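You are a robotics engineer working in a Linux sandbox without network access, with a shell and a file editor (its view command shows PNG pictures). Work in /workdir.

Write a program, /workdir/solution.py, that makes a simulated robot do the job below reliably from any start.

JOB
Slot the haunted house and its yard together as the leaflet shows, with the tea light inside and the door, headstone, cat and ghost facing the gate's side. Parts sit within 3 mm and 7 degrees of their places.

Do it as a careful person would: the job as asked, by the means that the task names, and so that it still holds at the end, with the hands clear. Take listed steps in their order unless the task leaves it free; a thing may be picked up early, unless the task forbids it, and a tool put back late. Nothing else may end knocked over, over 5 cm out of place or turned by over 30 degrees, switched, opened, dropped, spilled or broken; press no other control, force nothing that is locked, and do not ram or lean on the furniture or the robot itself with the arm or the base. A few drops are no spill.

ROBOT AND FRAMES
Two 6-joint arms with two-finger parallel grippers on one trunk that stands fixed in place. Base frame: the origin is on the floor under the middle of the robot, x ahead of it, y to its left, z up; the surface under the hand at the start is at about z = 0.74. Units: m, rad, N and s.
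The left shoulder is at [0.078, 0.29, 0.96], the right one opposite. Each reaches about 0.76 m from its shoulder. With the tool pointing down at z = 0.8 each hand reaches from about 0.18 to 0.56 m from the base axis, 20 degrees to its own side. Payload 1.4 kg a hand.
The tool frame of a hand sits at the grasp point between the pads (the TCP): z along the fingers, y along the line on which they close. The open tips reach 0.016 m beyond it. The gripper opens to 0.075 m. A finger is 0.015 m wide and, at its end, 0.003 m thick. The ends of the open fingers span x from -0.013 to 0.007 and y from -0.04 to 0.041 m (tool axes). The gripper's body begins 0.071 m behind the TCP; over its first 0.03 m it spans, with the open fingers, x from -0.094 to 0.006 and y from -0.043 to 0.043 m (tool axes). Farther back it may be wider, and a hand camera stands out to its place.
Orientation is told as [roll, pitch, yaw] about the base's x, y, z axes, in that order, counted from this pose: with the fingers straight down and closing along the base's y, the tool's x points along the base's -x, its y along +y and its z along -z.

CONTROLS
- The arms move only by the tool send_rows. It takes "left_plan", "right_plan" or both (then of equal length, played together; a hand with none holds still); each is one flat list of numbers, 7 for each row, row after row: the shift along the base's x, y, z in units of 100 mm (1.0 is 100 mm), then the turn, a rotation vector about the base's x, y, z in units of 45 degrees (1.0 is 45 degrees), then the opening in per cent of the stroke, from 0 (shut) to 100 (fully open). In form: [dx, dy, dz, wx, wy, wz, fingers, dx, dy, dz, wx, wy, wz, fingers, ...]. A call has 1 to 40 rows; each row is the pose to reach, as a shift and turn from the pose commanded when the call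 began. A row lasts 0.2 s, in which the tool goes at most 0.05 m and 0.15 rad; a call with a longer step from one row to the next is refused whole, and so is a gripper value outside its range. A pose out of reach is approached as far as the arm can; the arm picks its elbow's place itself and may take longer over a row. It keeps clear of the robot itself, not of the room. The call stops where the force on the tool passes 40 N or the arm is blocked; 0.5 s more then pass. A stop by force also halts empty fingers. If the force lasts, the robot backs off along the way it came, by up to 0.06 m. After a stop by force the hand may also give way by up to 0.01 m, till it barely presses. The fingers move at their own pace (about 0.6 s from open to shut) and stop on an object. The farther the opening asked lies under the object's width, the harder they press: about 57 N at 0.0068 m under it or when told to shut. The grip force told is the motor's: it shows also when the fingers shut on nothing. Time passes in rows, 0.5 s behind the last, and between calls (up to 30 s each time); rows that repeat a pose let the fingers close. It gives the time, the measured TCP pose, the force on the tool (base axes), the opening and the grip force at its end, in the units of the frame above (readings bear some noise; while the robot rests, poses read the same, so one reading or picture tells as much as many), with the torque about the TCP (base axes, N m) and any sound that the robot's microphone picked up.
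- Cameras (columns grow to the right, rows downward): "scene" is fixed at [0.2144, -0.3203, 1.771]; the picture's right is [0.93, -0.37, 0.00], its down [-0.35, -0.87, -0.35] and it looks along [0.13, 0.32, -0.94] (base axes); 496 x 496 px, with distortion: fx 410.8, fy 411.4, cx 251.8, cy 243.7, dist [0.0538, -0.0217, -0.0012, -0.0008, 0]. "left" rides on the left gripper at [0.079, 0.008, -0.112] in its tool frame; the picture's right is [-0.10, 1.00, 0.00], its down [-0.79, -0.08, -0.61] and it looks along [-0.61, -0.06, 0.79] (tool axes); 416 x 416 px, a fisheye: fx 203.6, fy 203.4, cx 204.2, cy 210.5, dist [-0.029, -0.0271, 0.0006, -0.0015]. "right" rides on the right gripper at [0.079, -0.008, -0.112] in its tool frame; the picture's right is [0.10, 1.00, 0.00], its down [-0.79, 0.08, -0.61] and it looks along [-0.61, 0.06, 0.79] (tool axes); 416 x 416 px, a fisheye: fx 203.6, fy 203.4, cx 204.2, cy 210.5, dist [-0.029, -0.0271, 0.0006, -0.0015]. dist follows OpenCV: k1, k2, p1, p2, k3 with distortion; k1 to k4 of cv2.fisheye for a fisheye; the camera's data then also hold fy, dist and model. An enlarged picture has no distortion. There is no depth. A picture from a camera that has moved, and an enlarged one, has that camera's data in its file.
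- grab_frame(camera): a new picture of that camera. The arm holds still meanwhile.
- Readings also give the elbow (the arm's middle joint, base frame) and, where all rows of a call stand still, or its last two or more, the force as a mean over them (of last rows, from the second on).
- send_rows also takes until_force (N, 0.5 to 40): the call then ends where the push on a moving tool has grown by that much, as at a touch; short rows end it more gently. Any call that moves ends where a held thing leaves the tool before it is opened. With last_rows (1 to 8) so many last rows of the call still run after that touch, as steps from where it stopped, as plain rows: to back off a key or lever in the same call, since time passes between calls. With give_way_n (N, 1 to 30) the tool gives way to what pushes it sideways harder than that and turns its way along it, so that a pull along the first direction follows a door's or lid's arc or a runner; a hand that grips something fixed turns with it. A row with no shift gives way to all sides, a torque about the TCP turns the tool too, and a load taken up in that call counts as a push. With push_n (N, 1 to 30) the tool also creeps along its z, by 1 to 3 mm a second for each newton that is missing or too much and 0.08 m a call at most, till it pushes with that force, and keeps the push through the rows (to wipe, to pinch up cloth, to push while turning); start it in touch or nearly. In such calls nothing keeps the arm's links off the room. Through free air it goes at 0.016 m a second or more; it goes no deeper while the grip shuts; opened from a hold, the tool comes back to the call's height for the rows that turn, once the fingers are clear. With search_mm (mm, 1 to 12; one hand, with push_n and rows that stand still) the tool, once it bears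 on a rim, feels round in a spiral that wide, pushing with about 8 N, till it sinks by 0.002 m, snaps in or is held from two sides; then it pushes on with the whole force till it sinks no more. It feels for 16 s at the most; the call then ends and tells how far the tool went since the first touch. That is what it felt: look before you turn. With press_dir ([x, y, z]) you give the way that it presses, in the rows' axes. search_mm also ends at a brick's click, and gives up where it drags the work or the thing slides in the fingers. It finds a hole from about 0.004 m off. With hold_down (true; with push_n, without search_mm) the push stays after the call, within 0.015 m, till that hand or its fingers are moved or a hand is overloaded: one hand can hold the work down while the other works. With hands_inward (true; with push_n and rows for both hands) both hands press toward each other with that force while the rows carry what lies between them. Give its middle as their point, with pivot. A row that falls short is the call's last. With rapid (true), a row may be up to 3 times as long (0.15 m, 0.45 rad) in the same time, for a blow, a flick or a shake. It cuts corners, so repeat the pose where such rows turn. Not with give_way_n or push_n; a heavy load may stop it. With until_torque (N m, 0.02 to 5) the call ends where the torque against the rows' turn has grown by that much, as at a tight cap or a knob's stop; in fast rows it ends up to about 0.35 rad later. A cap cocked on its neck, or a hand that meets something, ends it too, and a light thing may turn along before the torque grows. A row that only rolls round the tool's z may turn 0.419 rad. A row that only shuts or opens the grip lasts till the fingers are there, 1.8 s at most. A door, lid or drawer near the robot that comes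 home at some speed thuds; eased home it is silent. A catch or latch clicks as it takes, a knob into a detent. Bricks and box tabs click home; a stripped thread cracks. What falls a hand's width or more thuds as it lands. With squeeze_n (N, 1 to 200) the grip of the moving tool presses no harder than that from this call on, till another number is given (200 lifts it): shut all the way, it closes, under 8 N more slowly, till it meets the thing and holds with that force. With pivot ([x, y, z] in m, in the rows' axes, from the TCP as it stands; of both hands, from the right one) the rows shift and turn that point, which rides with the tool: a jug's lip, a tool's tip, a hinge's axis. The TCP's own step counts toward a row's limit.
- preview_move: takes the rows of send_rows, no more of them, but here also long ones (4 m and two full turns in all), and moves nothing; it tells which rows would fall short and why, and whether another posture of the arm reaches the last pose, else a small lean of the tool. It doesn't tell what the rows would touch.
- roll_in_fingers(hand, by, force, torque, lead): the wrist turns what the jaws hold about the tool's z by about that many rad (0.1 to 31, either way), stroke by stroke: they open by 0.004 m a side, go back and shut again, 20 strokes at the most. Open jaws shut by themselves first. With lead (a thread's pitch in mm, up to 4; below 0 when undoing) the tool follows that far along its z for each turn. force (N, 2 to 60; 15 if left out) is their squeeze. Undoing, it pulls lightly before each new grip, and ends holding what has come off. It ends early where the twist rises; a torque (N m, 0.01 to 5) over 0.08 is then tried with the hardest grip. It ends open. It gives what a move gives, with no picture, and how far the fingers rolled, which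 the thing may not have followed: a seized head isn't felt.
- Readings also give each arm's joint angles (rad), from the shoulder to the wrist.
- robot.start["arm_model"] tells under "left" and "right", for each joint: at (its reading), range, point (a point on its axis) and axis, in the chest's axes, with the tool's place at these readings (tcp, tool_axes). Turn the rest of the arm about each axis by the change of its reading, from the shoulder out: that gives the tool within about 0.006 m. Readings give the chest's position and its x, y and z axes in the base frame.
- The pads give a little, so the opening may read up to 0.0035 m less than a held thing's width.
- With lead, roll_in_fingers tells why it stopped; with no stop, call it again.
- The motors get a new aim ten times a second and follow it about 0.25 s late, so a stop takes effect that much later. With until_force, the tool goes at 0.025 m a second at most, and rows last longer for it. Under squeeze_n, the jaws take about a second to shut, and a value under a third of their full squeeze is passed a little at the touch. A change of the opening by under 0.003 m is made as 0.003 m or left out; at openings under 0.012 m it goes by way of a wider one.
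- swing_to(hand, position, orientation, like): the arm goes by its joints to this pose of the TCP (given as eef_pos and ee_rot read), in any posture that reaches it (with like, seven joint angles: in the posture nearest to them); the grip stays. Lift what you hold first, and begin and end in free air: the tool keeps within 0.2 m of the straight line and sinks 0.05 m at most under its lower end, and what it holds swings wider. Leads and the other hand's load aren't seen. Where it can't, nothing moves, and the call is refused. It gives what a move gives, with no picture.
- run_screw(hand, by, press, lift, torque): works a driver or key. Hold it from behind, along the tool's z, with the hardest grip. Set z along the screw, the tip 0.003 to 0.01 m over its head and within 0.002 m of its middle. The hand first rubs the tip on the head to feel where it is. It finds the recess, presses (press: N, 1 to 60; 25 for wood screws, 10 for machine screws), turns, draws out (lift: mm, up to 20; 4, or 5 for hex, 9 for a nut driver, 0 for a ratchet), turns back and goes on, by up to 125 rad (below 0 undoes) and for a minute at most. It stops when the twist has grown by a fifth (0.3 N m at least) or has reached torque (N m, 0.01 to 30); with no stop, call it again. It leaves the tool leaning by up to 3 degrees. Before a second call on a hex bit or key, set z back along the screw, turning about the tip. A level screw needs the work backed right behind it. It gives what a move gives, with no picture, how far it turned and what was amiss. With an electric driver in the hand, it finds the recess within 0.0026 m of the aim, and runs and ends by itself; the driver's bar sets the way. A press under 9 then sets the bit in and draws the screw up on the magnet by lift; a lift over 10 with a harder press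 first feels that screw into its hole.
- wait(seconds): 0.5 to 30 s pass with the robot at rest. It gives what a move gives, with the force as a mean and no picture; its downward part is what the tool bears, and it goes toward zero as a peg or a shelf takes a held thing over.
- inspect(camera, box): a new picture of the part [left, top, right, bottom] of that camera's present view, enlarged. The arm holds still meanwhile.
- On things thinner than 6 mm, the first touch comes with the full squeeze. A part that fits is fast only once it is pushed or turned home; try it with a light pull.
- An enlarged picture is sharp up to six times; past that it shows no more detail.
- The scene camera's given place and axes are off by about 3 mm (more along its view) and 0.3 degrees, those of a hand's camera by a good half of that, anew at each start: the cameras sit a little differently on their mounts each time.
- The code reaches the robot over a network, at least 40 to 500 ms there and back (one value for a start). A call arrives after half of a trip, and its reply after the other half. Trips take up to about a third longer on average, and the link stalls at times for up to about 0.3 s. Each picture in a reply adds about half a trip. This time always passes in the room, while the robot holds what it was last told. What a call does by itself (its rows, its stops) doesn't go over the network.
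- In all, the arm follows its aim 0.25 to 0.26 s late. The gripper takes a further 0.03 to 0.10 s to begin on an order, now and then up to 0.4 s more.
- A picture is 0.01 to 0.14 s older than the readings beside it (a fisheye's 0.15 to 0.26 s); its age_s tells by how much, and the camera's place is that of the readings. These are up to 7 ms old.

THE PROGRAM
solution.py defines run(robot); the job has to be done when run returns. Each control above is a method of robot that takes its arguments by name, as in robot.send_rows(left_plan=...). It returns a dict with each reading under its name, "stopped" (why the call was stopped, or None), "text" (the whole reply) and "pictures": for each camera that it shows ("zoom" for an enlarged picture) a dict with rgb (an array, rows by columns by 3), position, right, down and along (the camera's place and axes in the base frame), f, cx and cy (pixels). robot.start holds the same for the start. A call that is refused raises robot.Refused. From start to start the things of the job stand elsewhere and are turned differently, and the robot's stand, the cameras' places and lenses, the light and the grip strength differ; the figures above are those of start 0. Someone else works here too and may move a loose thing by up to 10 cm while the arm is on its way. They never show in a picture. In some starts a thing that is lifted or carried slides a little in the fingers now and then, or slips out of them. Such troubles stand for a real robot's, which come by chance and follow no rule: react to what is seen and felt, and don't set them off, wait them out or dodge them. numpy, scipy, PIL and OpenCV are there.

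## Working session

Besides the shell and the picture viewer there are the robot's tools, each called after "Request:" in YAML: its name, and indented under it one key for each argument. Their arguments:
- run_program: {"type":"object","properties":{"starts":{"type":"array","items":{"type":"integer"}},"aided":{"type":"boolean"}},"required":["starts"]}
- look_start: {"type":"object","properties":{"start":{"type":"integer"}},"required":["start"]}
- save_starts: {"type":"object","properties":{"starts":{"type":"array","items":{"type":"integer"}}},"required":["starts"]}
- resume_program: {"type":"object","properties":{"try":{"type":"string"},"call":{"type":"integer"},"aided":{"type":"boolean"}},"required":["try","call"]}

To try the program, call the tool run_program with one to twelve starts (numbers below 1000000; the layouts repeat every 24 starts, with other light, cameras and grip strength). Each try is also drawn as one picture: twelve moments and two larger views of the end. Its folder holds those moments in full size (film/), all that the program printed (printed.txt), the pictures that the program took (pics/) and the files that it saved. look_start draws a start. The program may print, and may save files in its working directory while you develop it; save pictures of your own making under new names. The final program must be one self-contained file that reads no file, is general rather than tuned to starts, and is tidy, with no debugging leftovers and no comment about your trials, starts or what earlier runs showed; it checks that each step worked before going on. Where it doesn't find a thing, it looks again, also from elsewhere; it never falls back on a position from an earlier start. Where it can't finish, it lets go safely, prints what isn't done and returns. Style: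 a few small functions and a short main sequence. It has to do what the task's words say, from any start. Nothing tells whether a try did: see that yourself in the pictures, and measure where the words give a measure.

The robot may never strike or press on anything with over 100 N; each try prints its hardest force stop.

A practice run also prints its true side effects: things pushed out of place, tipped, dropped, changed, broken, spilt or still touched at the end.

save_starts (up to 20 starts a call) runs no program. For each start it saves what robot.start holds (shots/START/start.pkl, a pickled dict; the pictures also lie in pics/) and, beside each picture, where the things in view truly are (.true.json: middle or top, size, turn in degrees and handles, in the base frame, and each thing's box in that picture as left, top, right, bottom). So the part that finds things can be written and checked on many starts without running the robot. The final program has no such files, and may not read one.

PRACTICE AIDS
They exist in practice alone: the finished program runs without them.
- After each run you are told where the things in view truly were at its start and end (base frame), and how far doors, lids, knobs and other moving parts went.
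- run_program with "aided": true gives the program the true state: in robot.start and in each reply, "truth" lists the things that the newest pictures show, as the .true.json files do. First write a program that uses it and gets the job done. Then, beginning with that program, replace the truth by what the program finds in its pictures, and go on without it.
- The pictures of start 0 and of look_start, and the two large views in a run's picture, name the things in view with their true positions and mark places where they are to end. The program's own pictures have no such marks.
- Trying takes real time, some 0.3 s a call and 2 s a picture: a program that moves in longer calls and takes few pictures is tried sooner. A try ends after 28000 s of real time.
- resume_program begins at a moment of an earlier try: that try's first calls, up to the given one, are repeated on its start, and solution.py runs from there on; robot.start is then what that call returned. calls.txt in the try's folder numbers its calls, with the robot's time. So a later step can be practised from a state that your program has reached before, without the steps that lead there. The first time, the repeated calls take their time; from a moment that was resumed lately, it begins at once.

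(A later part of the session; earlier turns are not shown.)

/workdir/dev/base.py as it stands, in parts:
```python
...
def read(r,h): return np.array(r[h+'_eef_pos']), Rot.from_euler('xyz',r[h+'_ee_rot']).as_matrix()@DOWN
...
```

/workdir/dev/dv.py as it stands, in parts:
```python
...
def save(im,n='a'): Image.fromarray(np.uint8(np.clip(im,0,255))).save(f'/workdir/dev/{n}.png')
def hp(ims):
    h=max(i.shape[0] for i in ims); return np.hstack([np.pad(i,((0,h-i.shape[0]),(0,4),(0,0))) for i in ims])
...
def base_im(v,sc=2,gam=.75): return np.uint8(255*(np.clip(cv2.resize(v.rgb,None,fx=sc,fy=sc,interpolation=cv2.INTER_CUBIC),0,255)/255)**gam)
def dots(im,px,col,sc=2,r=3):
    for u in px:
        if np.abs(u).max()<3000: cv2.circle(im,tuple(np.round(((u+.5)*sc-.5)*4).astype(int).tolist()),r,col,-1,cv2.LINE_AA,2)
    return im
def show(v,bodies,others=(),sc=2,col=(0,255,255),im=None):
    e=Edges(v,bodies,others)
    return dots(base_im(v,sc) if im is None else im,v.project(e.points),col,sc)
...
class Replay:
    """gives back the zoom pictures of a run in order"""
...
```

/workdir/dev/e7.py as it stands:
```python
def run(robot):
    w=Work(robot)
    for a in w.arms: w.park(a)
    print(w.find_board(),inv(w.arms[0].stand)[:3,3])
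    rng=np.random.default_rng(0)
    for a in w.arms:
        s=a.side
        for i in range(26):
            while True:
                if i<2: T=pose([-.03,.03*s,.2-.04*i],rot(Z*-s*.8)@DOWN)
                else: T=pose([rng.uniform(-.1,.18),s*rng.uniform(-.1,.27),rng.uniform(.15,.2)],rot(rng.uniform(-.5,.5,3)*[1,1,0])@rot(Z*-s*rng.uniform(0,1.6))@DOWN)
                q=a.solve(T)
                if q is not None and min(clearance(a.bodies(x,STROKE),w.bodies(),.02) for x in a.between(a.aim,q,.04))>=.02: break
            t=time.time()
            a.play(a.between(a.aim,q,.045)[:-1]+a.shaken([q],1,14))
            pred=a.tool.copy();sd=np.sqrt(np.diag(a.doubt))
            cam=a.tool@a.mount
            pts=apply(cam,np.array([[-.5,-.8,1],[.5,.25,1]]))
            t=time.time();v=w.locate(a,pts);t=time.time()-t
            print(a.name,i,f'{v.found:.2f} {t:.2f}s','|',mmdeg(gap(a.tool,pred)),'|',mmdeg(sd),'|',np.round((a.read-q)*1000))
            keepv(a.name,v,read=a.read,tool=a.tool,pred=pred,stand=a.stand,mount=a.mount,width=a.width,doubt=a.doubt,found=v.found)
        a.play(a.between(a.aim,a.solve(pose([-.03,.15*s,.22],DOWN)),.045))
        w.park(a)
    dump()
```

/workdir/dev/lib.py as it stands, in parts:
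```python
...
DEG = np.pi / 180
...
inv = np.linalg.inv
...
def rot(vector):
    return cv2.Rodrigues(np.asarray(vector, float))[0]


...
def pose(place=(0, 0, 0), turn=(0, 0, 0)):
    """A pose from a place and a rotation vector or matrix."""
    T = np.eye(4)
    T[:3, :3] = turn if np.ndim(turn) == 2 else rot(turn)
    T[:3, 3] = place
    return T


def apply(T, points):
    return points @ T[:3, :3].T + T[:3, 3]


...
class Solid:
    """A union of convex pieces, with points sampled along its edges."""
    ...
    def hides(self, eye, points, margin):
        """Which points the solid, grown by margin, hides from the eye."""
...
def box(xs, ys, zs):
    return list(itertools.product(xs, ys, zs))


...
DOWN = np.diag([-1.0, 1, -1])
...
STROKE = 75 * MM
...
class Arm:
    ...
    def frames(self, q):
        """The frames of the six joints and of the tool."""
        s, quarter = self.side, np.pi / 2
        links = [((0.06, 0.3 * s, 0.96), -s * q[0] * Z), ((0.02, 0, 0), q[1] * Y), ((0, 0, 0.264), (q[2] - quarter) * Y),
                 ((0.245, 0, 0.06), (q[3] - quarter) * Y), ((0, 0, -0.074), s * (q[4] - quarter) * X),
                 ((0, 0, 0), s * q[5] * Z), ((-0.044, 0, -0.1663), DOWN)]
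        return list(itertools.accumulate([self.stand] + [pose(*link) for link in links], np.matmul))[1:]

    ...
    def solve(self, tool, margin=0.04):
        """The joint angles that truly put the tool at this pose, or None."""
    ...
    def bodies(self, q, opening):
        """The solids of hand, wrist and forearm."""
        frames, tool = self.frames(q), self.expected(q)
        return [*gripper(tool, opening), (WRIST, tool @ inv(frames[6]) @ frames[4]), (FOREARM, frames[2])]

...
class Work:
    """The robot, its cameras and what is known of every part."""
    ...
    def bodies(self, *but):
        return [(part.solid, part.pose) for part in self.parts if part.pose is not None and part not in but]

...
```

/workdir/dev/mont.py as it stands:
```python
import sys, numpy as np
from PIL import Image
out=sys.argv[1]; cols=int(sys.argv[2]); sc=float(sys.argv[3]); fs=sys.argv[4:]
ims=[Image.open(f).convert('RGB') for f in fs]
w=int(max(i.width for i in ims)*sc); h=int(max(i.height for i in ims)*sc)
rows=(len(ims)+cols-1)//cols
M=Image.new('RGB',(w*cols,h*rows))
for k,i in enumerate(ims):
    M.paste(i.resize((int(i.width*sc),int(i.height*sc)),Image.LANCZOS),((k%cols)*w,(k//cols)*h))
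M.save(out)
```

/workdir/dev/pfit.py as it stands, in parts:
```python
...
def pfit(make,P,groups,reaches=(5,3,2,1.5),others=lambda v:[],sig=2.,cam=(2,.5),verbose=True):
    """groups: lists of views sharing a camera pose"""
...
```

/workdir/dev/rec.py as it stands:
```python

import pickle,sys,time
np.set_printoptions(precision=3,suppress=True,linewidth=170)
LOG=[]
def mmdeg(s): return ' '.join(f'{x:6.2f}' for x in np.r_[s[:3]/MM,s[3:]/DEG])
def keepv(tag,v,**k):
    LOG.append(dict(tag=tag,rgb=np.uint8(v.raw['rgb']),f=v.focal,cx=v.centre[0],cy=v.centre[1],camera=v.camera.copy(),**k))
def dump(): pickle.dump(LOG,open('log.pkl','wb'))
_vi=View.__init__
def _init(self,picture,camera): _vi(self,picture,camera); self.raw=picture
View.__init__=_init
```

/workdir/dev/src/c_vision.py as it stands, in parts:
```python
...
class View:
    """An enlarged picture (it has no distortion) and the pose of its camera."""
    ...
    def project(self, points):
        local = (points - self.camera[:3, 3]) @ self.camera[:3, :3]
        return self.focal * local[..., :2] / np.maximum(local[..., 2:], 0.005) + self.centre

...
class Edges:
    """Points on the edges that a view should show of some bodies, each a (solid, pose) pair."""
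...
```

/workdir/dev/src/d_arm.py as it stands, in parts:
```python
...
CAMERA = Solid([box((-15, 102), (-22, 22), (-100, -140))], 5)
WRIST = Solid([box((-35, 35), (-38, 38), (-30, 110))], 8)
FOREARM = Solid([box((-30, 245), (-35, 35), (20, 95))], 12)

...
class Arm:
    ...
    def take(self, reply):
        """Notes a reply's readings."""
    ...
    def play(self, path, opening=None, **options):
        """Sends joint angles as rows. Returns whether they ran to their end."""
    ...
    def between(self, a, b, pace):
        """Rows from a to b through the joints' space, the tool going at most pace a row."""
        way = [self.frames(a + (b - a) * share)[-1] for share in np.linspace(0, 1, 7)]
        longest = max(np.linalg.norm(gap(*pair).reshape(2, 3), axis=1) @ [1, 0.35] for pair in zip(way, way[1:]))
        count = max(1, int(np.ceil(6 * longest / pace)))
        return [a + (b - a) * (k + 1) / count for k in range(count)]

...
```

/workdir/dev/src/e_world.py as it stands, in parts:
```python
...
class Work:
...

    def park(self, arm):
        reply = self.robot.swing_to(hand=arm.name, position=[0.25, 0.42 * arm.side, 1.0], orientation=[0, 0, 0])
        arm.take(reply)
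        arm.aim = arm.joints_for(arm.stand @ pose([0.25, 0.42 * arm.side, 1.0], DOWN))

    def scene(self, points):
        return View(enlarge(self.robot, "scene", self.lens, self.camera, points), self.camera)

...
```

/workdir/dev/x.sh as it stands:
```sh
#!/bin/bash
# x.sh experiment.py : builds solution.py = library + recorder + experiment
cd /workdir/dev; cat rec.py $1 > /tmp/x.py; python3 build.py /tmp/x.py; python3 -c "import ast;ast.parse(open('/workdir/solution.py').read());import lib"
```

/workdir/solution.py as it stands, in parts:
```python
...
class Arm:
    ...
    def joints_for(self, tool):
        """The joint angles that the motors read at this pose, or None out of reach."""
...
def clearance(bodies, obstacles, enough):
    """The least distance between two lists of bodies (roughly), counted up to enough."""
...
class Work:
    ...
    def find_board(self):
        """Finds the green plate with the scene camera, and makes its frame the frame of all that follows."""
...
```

View /workdir/dev/a.png

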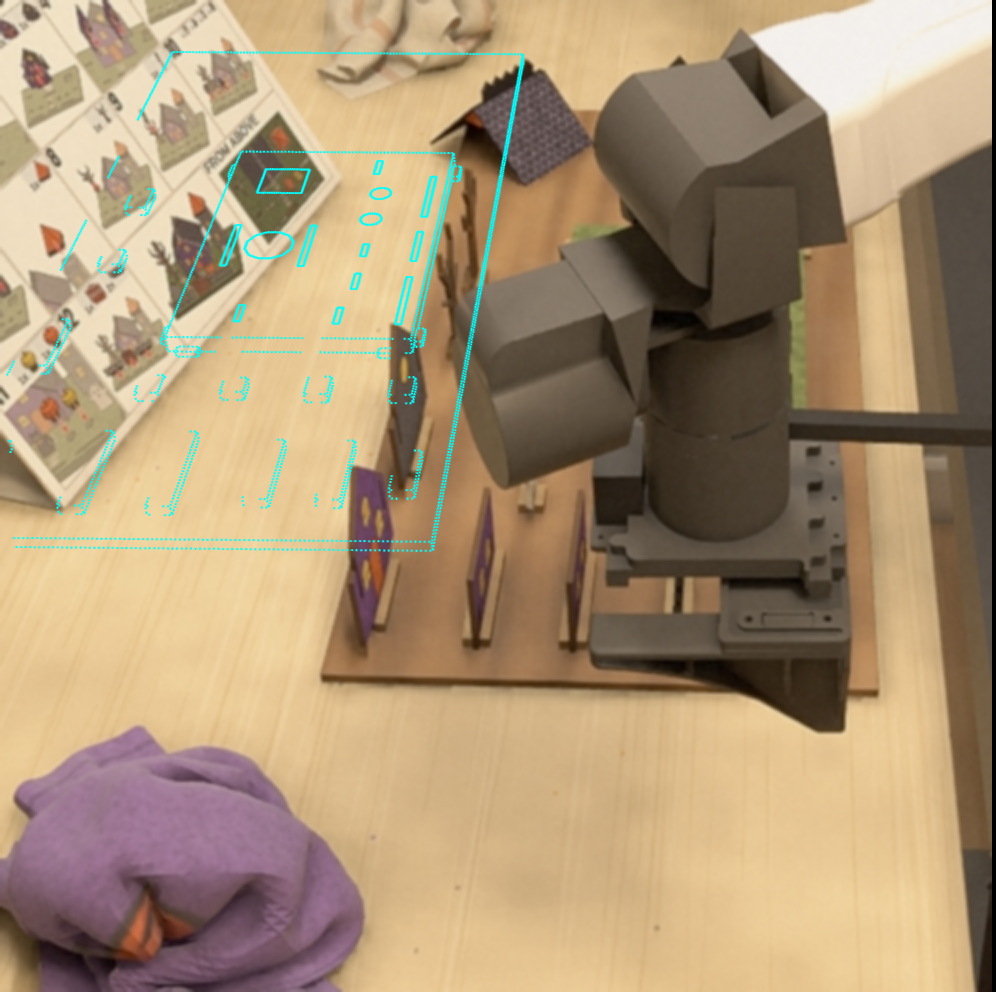

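```bash
cd /workdir/dev; cat > t.py <<'E'
from dv import *
UP=Solid([box((-40,40),(-40,40),(-80,300))],20)
g=np.array([(x,y,.76) for x in np.arange(.2,.72,.03) for y in np.arange(-.44,.37,.03)])
C=[(.25,.42,1.0,0),(.2,.38,.97,0),(.14,.45,.97,60),(.06,.48,.97,90),(.0,.46,.97,110),(.2,.2,.97,-35)]
for s in range(20):
    R=Replay('011',s);w=Work(R);eye=w.camera[:3,3];o=f'{s:2} {eye} '
    for a in w.arms:
        for x,y,z,yaw in C:
            q=a.solve(pose([x,y*a.side,z],rot(Z*yaw*DEG*a.side)@DOWN))
            if q is None: o+=' --';continue
            hid=np.zeros(len(g),bool)
            for so,T in a.bodies(q,STROKE)+[(UP,a.frames(q)[1])]: hid|=so.hides(apply(inv(T),eye),apply(inv(T),g),.01)
            o+=f'{hid.mean()*100:3.0f}'
        o+=' |'
    print(o)
for x,y,z,yaw in C: print(a.solve(pose([x,y*a.side,z],rot(Z*yaw*DEG*a.side)@DOWN)))
E
python3 t.py; python3 mont.py a.png 5 0.75 ../shots/{1,2,3,4,5,6,7,8,9,10}/pics/000_scene.png
```

```text
 0 [ 0.214 -0.32   1.771]   0  0  0  0  0  4 |  5  6  0  0  0 10 |
 1 [0.29  0.989 1.595]  37 20  1  0  0 13 |  0  0  0  0  0  0 |
 2 [0.201 0.621 1.655]  31 20  1  0  0 24 |  0  0  0  0  0  2 |
 3 [ 0.261 -0.326  1.755]   0  0  0  0  0  4 |  5  5  0  0  0  9 |
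 4 [ 0.08  -0.398  2.138]   0  0  0  0  0  6 | 11  9  1  0  0 10 |
 5 [0.237 0.664 1.64 ]  32 18  1  0  0 21 |  0  0  0  0  0  1 |
 6 [ 0.028 -0.375  2.156]   0  0  0  0  0  7 | 11 10  1  0  0 10 |
 7 [0.108 0.639 1.449]  89 77 42  0  0 33 |  0  0  0  0  0  0 |
 8 [0.141 1.039 1.585]  49 38 21  0  0 20 |  0  0  0  0  0  0 |
 9 [0.001 0.617 1.908]  30 22  9  1  1 21 |  0  0  0  0  0  6 |
10 [0.288 0.693 1.478]  51 24  0  0  0 15 |  0  0  0  0  0  0 |
11 [-0.053  0.283  2.184]   4  4  1  1  1 12 |  0  1  0  0  0 13 |
12 [0.453 0.607 1.637]   6  3  0  0  0  3 |  0  0  0  0  0  0 |
13 [0.165 0.719 1.395]  74 54 34  0  0 24 |  0  0  0  0  0  0 |
14 [0.321 0.513 1.683]   9  6  0  0  0 10 |  0  0  0  0  0  2 |
15 [ 0.337 -0.356  1.797]   0  0  0  0  0  3 |  5  4  0  0  0  5 |
16 [0.359 0.742 1.438]  30 10  0  0  0  8 |  0  0  0  0  0  0 |
17 [-0.018  1.341  1.841]  50 40 30  3  1 22 |  0  0  0  0  0  0 |
18 [-0.214  1.309  1.78 ]  58 55 57 31 10 31 |  0  0  0  0  0  0 |
19 [-0.056  0.898  2.214]  29 21 11  1  1 19 |  0  0  0  0  0  6 |
[-0.474 -0.033  1.779  1.396  1.571 -0.474]
[-0.41  -0.275  2.101  1.316  1.571 -0.41 ]
[-1.074 -0.222  2.062  1.302  1.571 -0.027]
[-1.571 -0.183  2.031  1.294  1.571 -0.   ]
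[-1.928 -0.219  2.059  1.301  1.571 -0.008]
[ 0.618 -0.214  2.055  1.3    1.571  0.007]
```

View /workdir/dev/a.png

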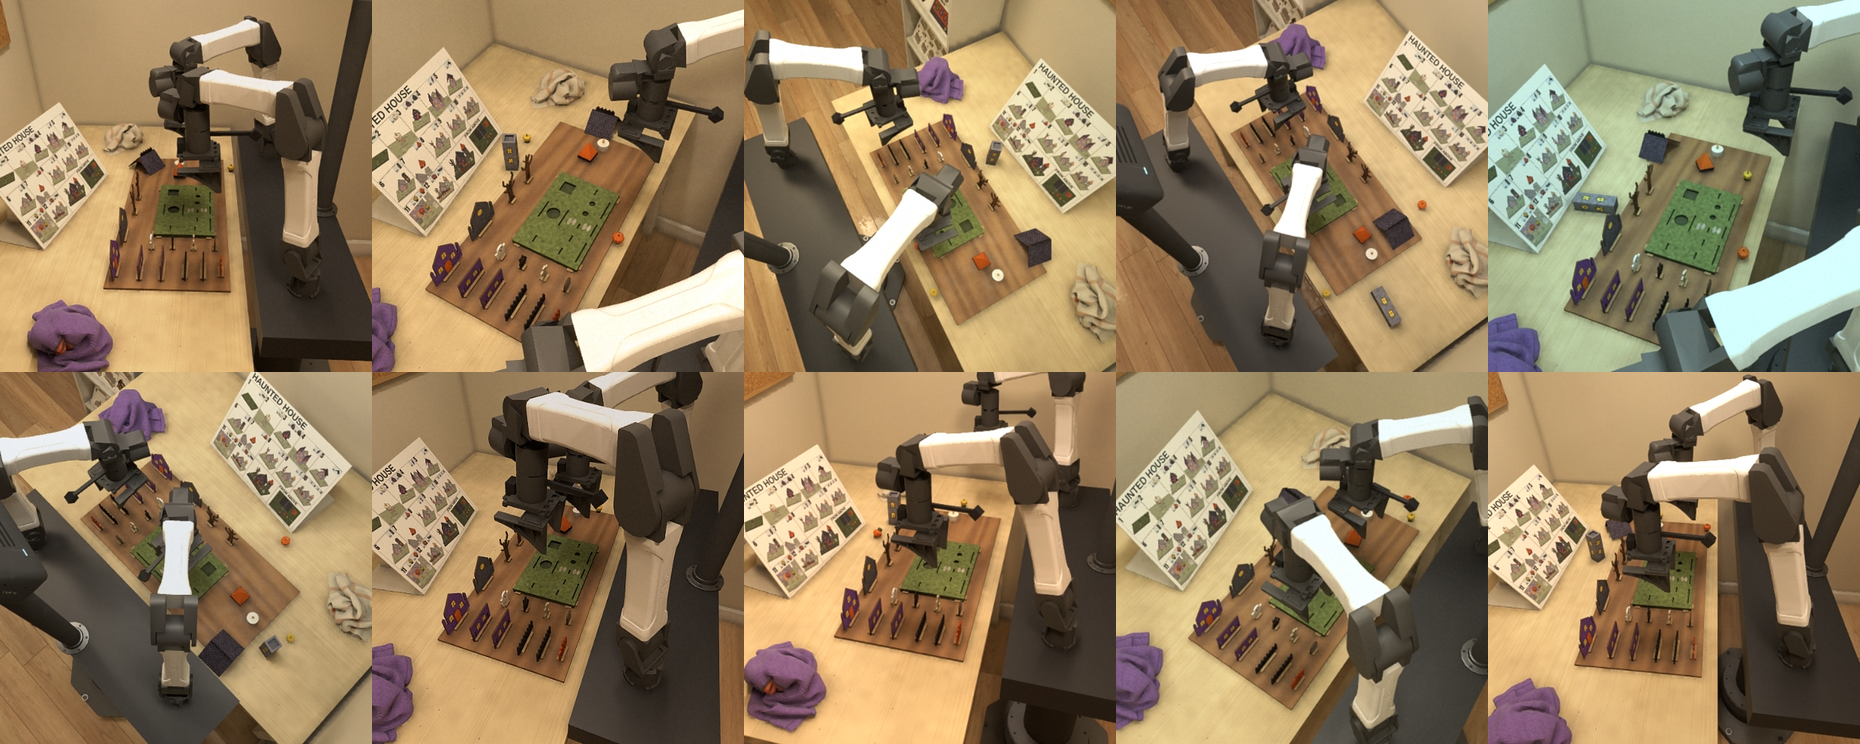

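```bash
cd /workdir/dev; cat > t.py <<'E'
from dv import *
ims=[]
PL=Solid([box((-120,120),(-420,420),(860,893))],8)
for s in (1,4,8):
    R=Replay('011',s);w=Work(R);p=w.lens
    K=np.array([[p['f'],0,p['cx']],[0,p['fy'],p['cy']],[0,0,1]]);p=dict(p,rgb=cv2.undistort(p['rgb'],K,np.array(p['dist'])))
    v=View(p,w.camera);im=show(v,[(PL,np.eye(4))],sc=1.3)
    im=base_im(v,1.3);dots(im,v.project(Edges(v,[(PL,np.eye(4))]).points),(0,255,255),1.3)
    for a in w.arms: dots(im,v.project(Edges(v,a.bodies(a.read,STROKE)).points),(255,0,255),1.3,2)
    ims.append(im)
save(hp(ims))
E
python3 t.py
```

```text
(no output)
```

View /workdir/dev/a.png

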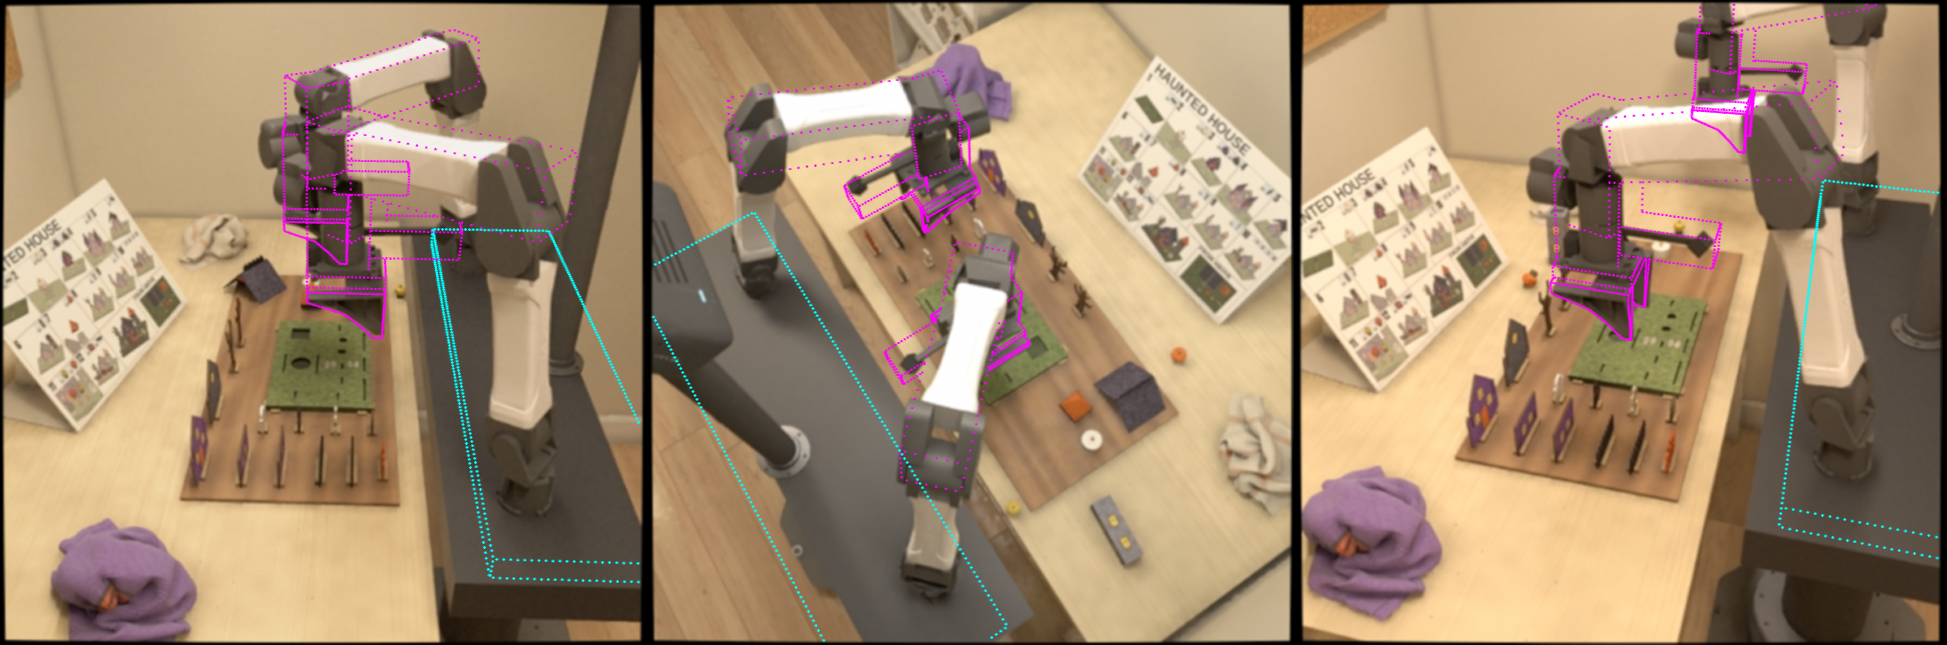

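```bash
cd /workdir/dev; python3 - <<'E'
s=open('src/d_arm.py').read()
s=s.replace("WRIST = Solid([box((-35, 35), (-38, 38), (-30, 110))], 8)","WRIST = Solid([box((-35, 78), (-36, 36), (-32, 35)), box((-35, 35), (-36, 36), (35, 110))], 8)")
s=s.replace("FOREARM =","PLATFORM = Solid([box((-150, 150), (-440, 440), (830, 895))], 12)  # what the arms stand on, in the base frame\nFOREARM =")
open('src/d_arm.py','w').write(s)
s=open('src/e_world.py').read()
a=s.index('    def park(');b=s.index('    def scene(')
s=s[:a]+'''    def swing_aside(self, arm):
        """Takes the arm from its start to the robot's side, out of the scene camera's way."""
        arm.aim = np.array([-1.85, -0.1, 1.85, 1.39, np.pi / 2, 0])
        tool = inv(arm.stand) @ arm.frames(arm.aim)[-1]
        turn = Rotation.from_matrix(tool[:3, :3] @ DOWN).as_euler("xyz")
        arm.take(self.robot.swing_to(hand=arm.name, position=tool[:3, 3].tolist(), orientation=turn.tolist()))

'''+s[b:]
open('src/e_world.py','w').write(s)
s=open('e7.py').read()
s=s.replace("for a in w.arms: w.park(a)","for a in w.arms: w.swing_aside(a)").replace("        w.park(a)\n","        a.play(a.between(a.aim,np.array([-.8,-.1,1.85,1.39,1.57,0]),.045))\n")
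open('e7.py','w').write(s)
E
./x.sh e7.py
```

```text
(no output)
```

Request:
run_program:
  starts: [1]

```text
start 1: the simulator could not run this start; take another
```

```bash
cd /workdir; ls runs; ls runs/012* ; cat runs/012*/printed.txt runs/012*/calls.txt | tail -20
```

```text
002_start1
003_start11
004_start0
005_start0
006_start2
007_start0
008_start0
009_start1
010_start1
011_start1
012_start1
pics
printed.txt
solution.py
0.8524510264396667 [ 0.339 -0.117  0.758]cat: 'runs/012*/calls.txt': No such file or directory
```

Request:
run_program:
  starts: [0]

```text
start 0: the simulator could not run this start; take another
```

```bash
cd /workdir; ls -la --time-style=full-iso runs/012* runs/013*; cat runs/013*/printed.txt; ps aux --sort=-%cpu | head -5
```

```text
runs/012_start1:
total 60
drwxr-xr-x  4 agent agent  4096 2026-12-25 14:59:08.692326215 +0000 .
drwxr-xr-x 14 agent agent  4096 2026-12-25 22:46:24.577666507 +0000 ..
drwxr-xr-x  2 agent agent  4096 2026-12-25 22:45:48.693664791 +0000 .link
drwxr-xr-x  2 agent agent  4096 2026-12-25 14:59:12.237157010 +0000 pics
-rw-r--r--  1 agent agent    42 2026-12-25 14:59:12.420326393 +0000 printed.txt
-rw-r--r--  1 agent agent 37485 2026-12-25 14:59:08.379539611 +0000 solution.py

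runs/013_start0:
total 60
drwxr-xr-x  4 agent agent  4096 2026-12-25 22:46:24.889666521 +0000 .
drwxr-xr-x 14 agent agent  4096 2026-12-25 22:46:24.577666507 +0000 ..
drwxr-xr-x  2 agent agent  4096 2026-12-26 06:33:04.887005097 +0000 .link
drwxr-xr-x  2 agent agent  4096 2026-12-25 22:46:28.017284615 +0000 pics
-rw-r--r--  1 agent agent    42 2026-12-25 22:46:28.269666683 +0000 printed.txt
-rw-r--r--  1 agent agent 37485 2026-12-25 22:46:24.582985628 +0000 solution.py
0.8664695024490356 [ 0.34  -0.071  0.753]
USER       PID %CPU %MEM    VSZ   RSS TTY      STAT START   TIME COMMAND
root         1  0.1  0.3  64864 12820 ?        S<Ll Dec25   1:42 /process_api --firecracker-init --addr 0.0.0.0:2024 --max-ws-buffer-size 32768 --block-local-connections --log-vsock-port 5002 --control-vsock-port 5001 --listen-vsock-port 2024 --tcp-readiness-only --auth-required
root      2369  0.0  0.0      0     0 ?        I    06:33   0:00 [kdamond.0]
root        41  0.0  0.0      0     0 ?        S    Dec25   0:06 [kcompactd0]
```

```bash
cd /workdir/dev
cat >> rec.py <<'E'
import signal,os,traceback
def _late(*a):
    traceback.print_stack();print('WATCHDOG',flush=True)
    try: dump()
    finally: os._exit(3)
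def watchdog(s): signal.signal(signal.SIGALRM,_late);signal.alarm(s)
watchdog(600)
E
cat > t.py <<'E'
from dv import *
R=Replay('012',1);w=Work(R);print(w.find_board())
for a in w.arms:
    s=a.side;a.aim=a.read=np.array([-1.85, -0.1, 1.85, 1.39, np.pi / 2, 0])
    for i in range(2):
        T=pose([-.03,.03*s,.2-.04*i],rot(Z*-s*.8)@DOWN);q=a.solve(T);print(q,a.joints_for(T))
        if q is not None:
            t=time.time();print([round(clearance(a.bodies(x,STROKE),w.bodies(),.02),3) for x in a.between(a.aim,q,.04)],time.time()-t)
q=np.array([.3,.2,1.6,1.2,1.3,.4]);print(a.joints_for(a.frames(q)[-1]))
E
timeout 60 python3 t.py
```

```text
0.8524510264396667
None None
None None
[ 0.583  0.241  1.642  1.259  1.571 -0.215] [ 0.583  0.241  1.642  1.259  1.571 -0.215]
[0.02, 0.02, 0.02, 0.02, 0.02, 0.02, 0.02, 0.02, 0.02, 0.02, 0.02, 0.02, 0.02, 0.02, 0.02, 0.02, 0.02, 0.02, 0.02, 0.02, 0.02, 0.02, 0.02, 0.02, 0.02, 0.02, 0.02, 0.02, 0.02, 0.02, 0.02, 0.02, 0.02, 0.02, 0.02, 0.02, 0.02, 0.02, 0.02, 0.02, 0.02] 0.0271761417388916
[ 0.583  0.263  1.774  1.105  1.571 -0.215] [ 0.583  0.263  1.774  1.105  1.571 -0.215]
[0.02, 0.02, 0.02, 0.02, 0.02, 0.02, 0.02, 0.02, 0.02, 0.02, 0.02, 0.02, 0.02, 0.02, 0.02, 0.02, 0.02, 0.02, 0.02, 0.02, 0.02, 0.02, 0.02, 0.02, 0.02, 0.02, 0.02, 0.02, 0.02, 0.02, 0.02, 0.02, 0.02, 0.02, 0.02, 0.02, 0.02, 0.02, 0.02, 0.02, 0.02] 0.026160001754760742
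[0.3 0.2 1.6 1.2 1.3 0.4]
```

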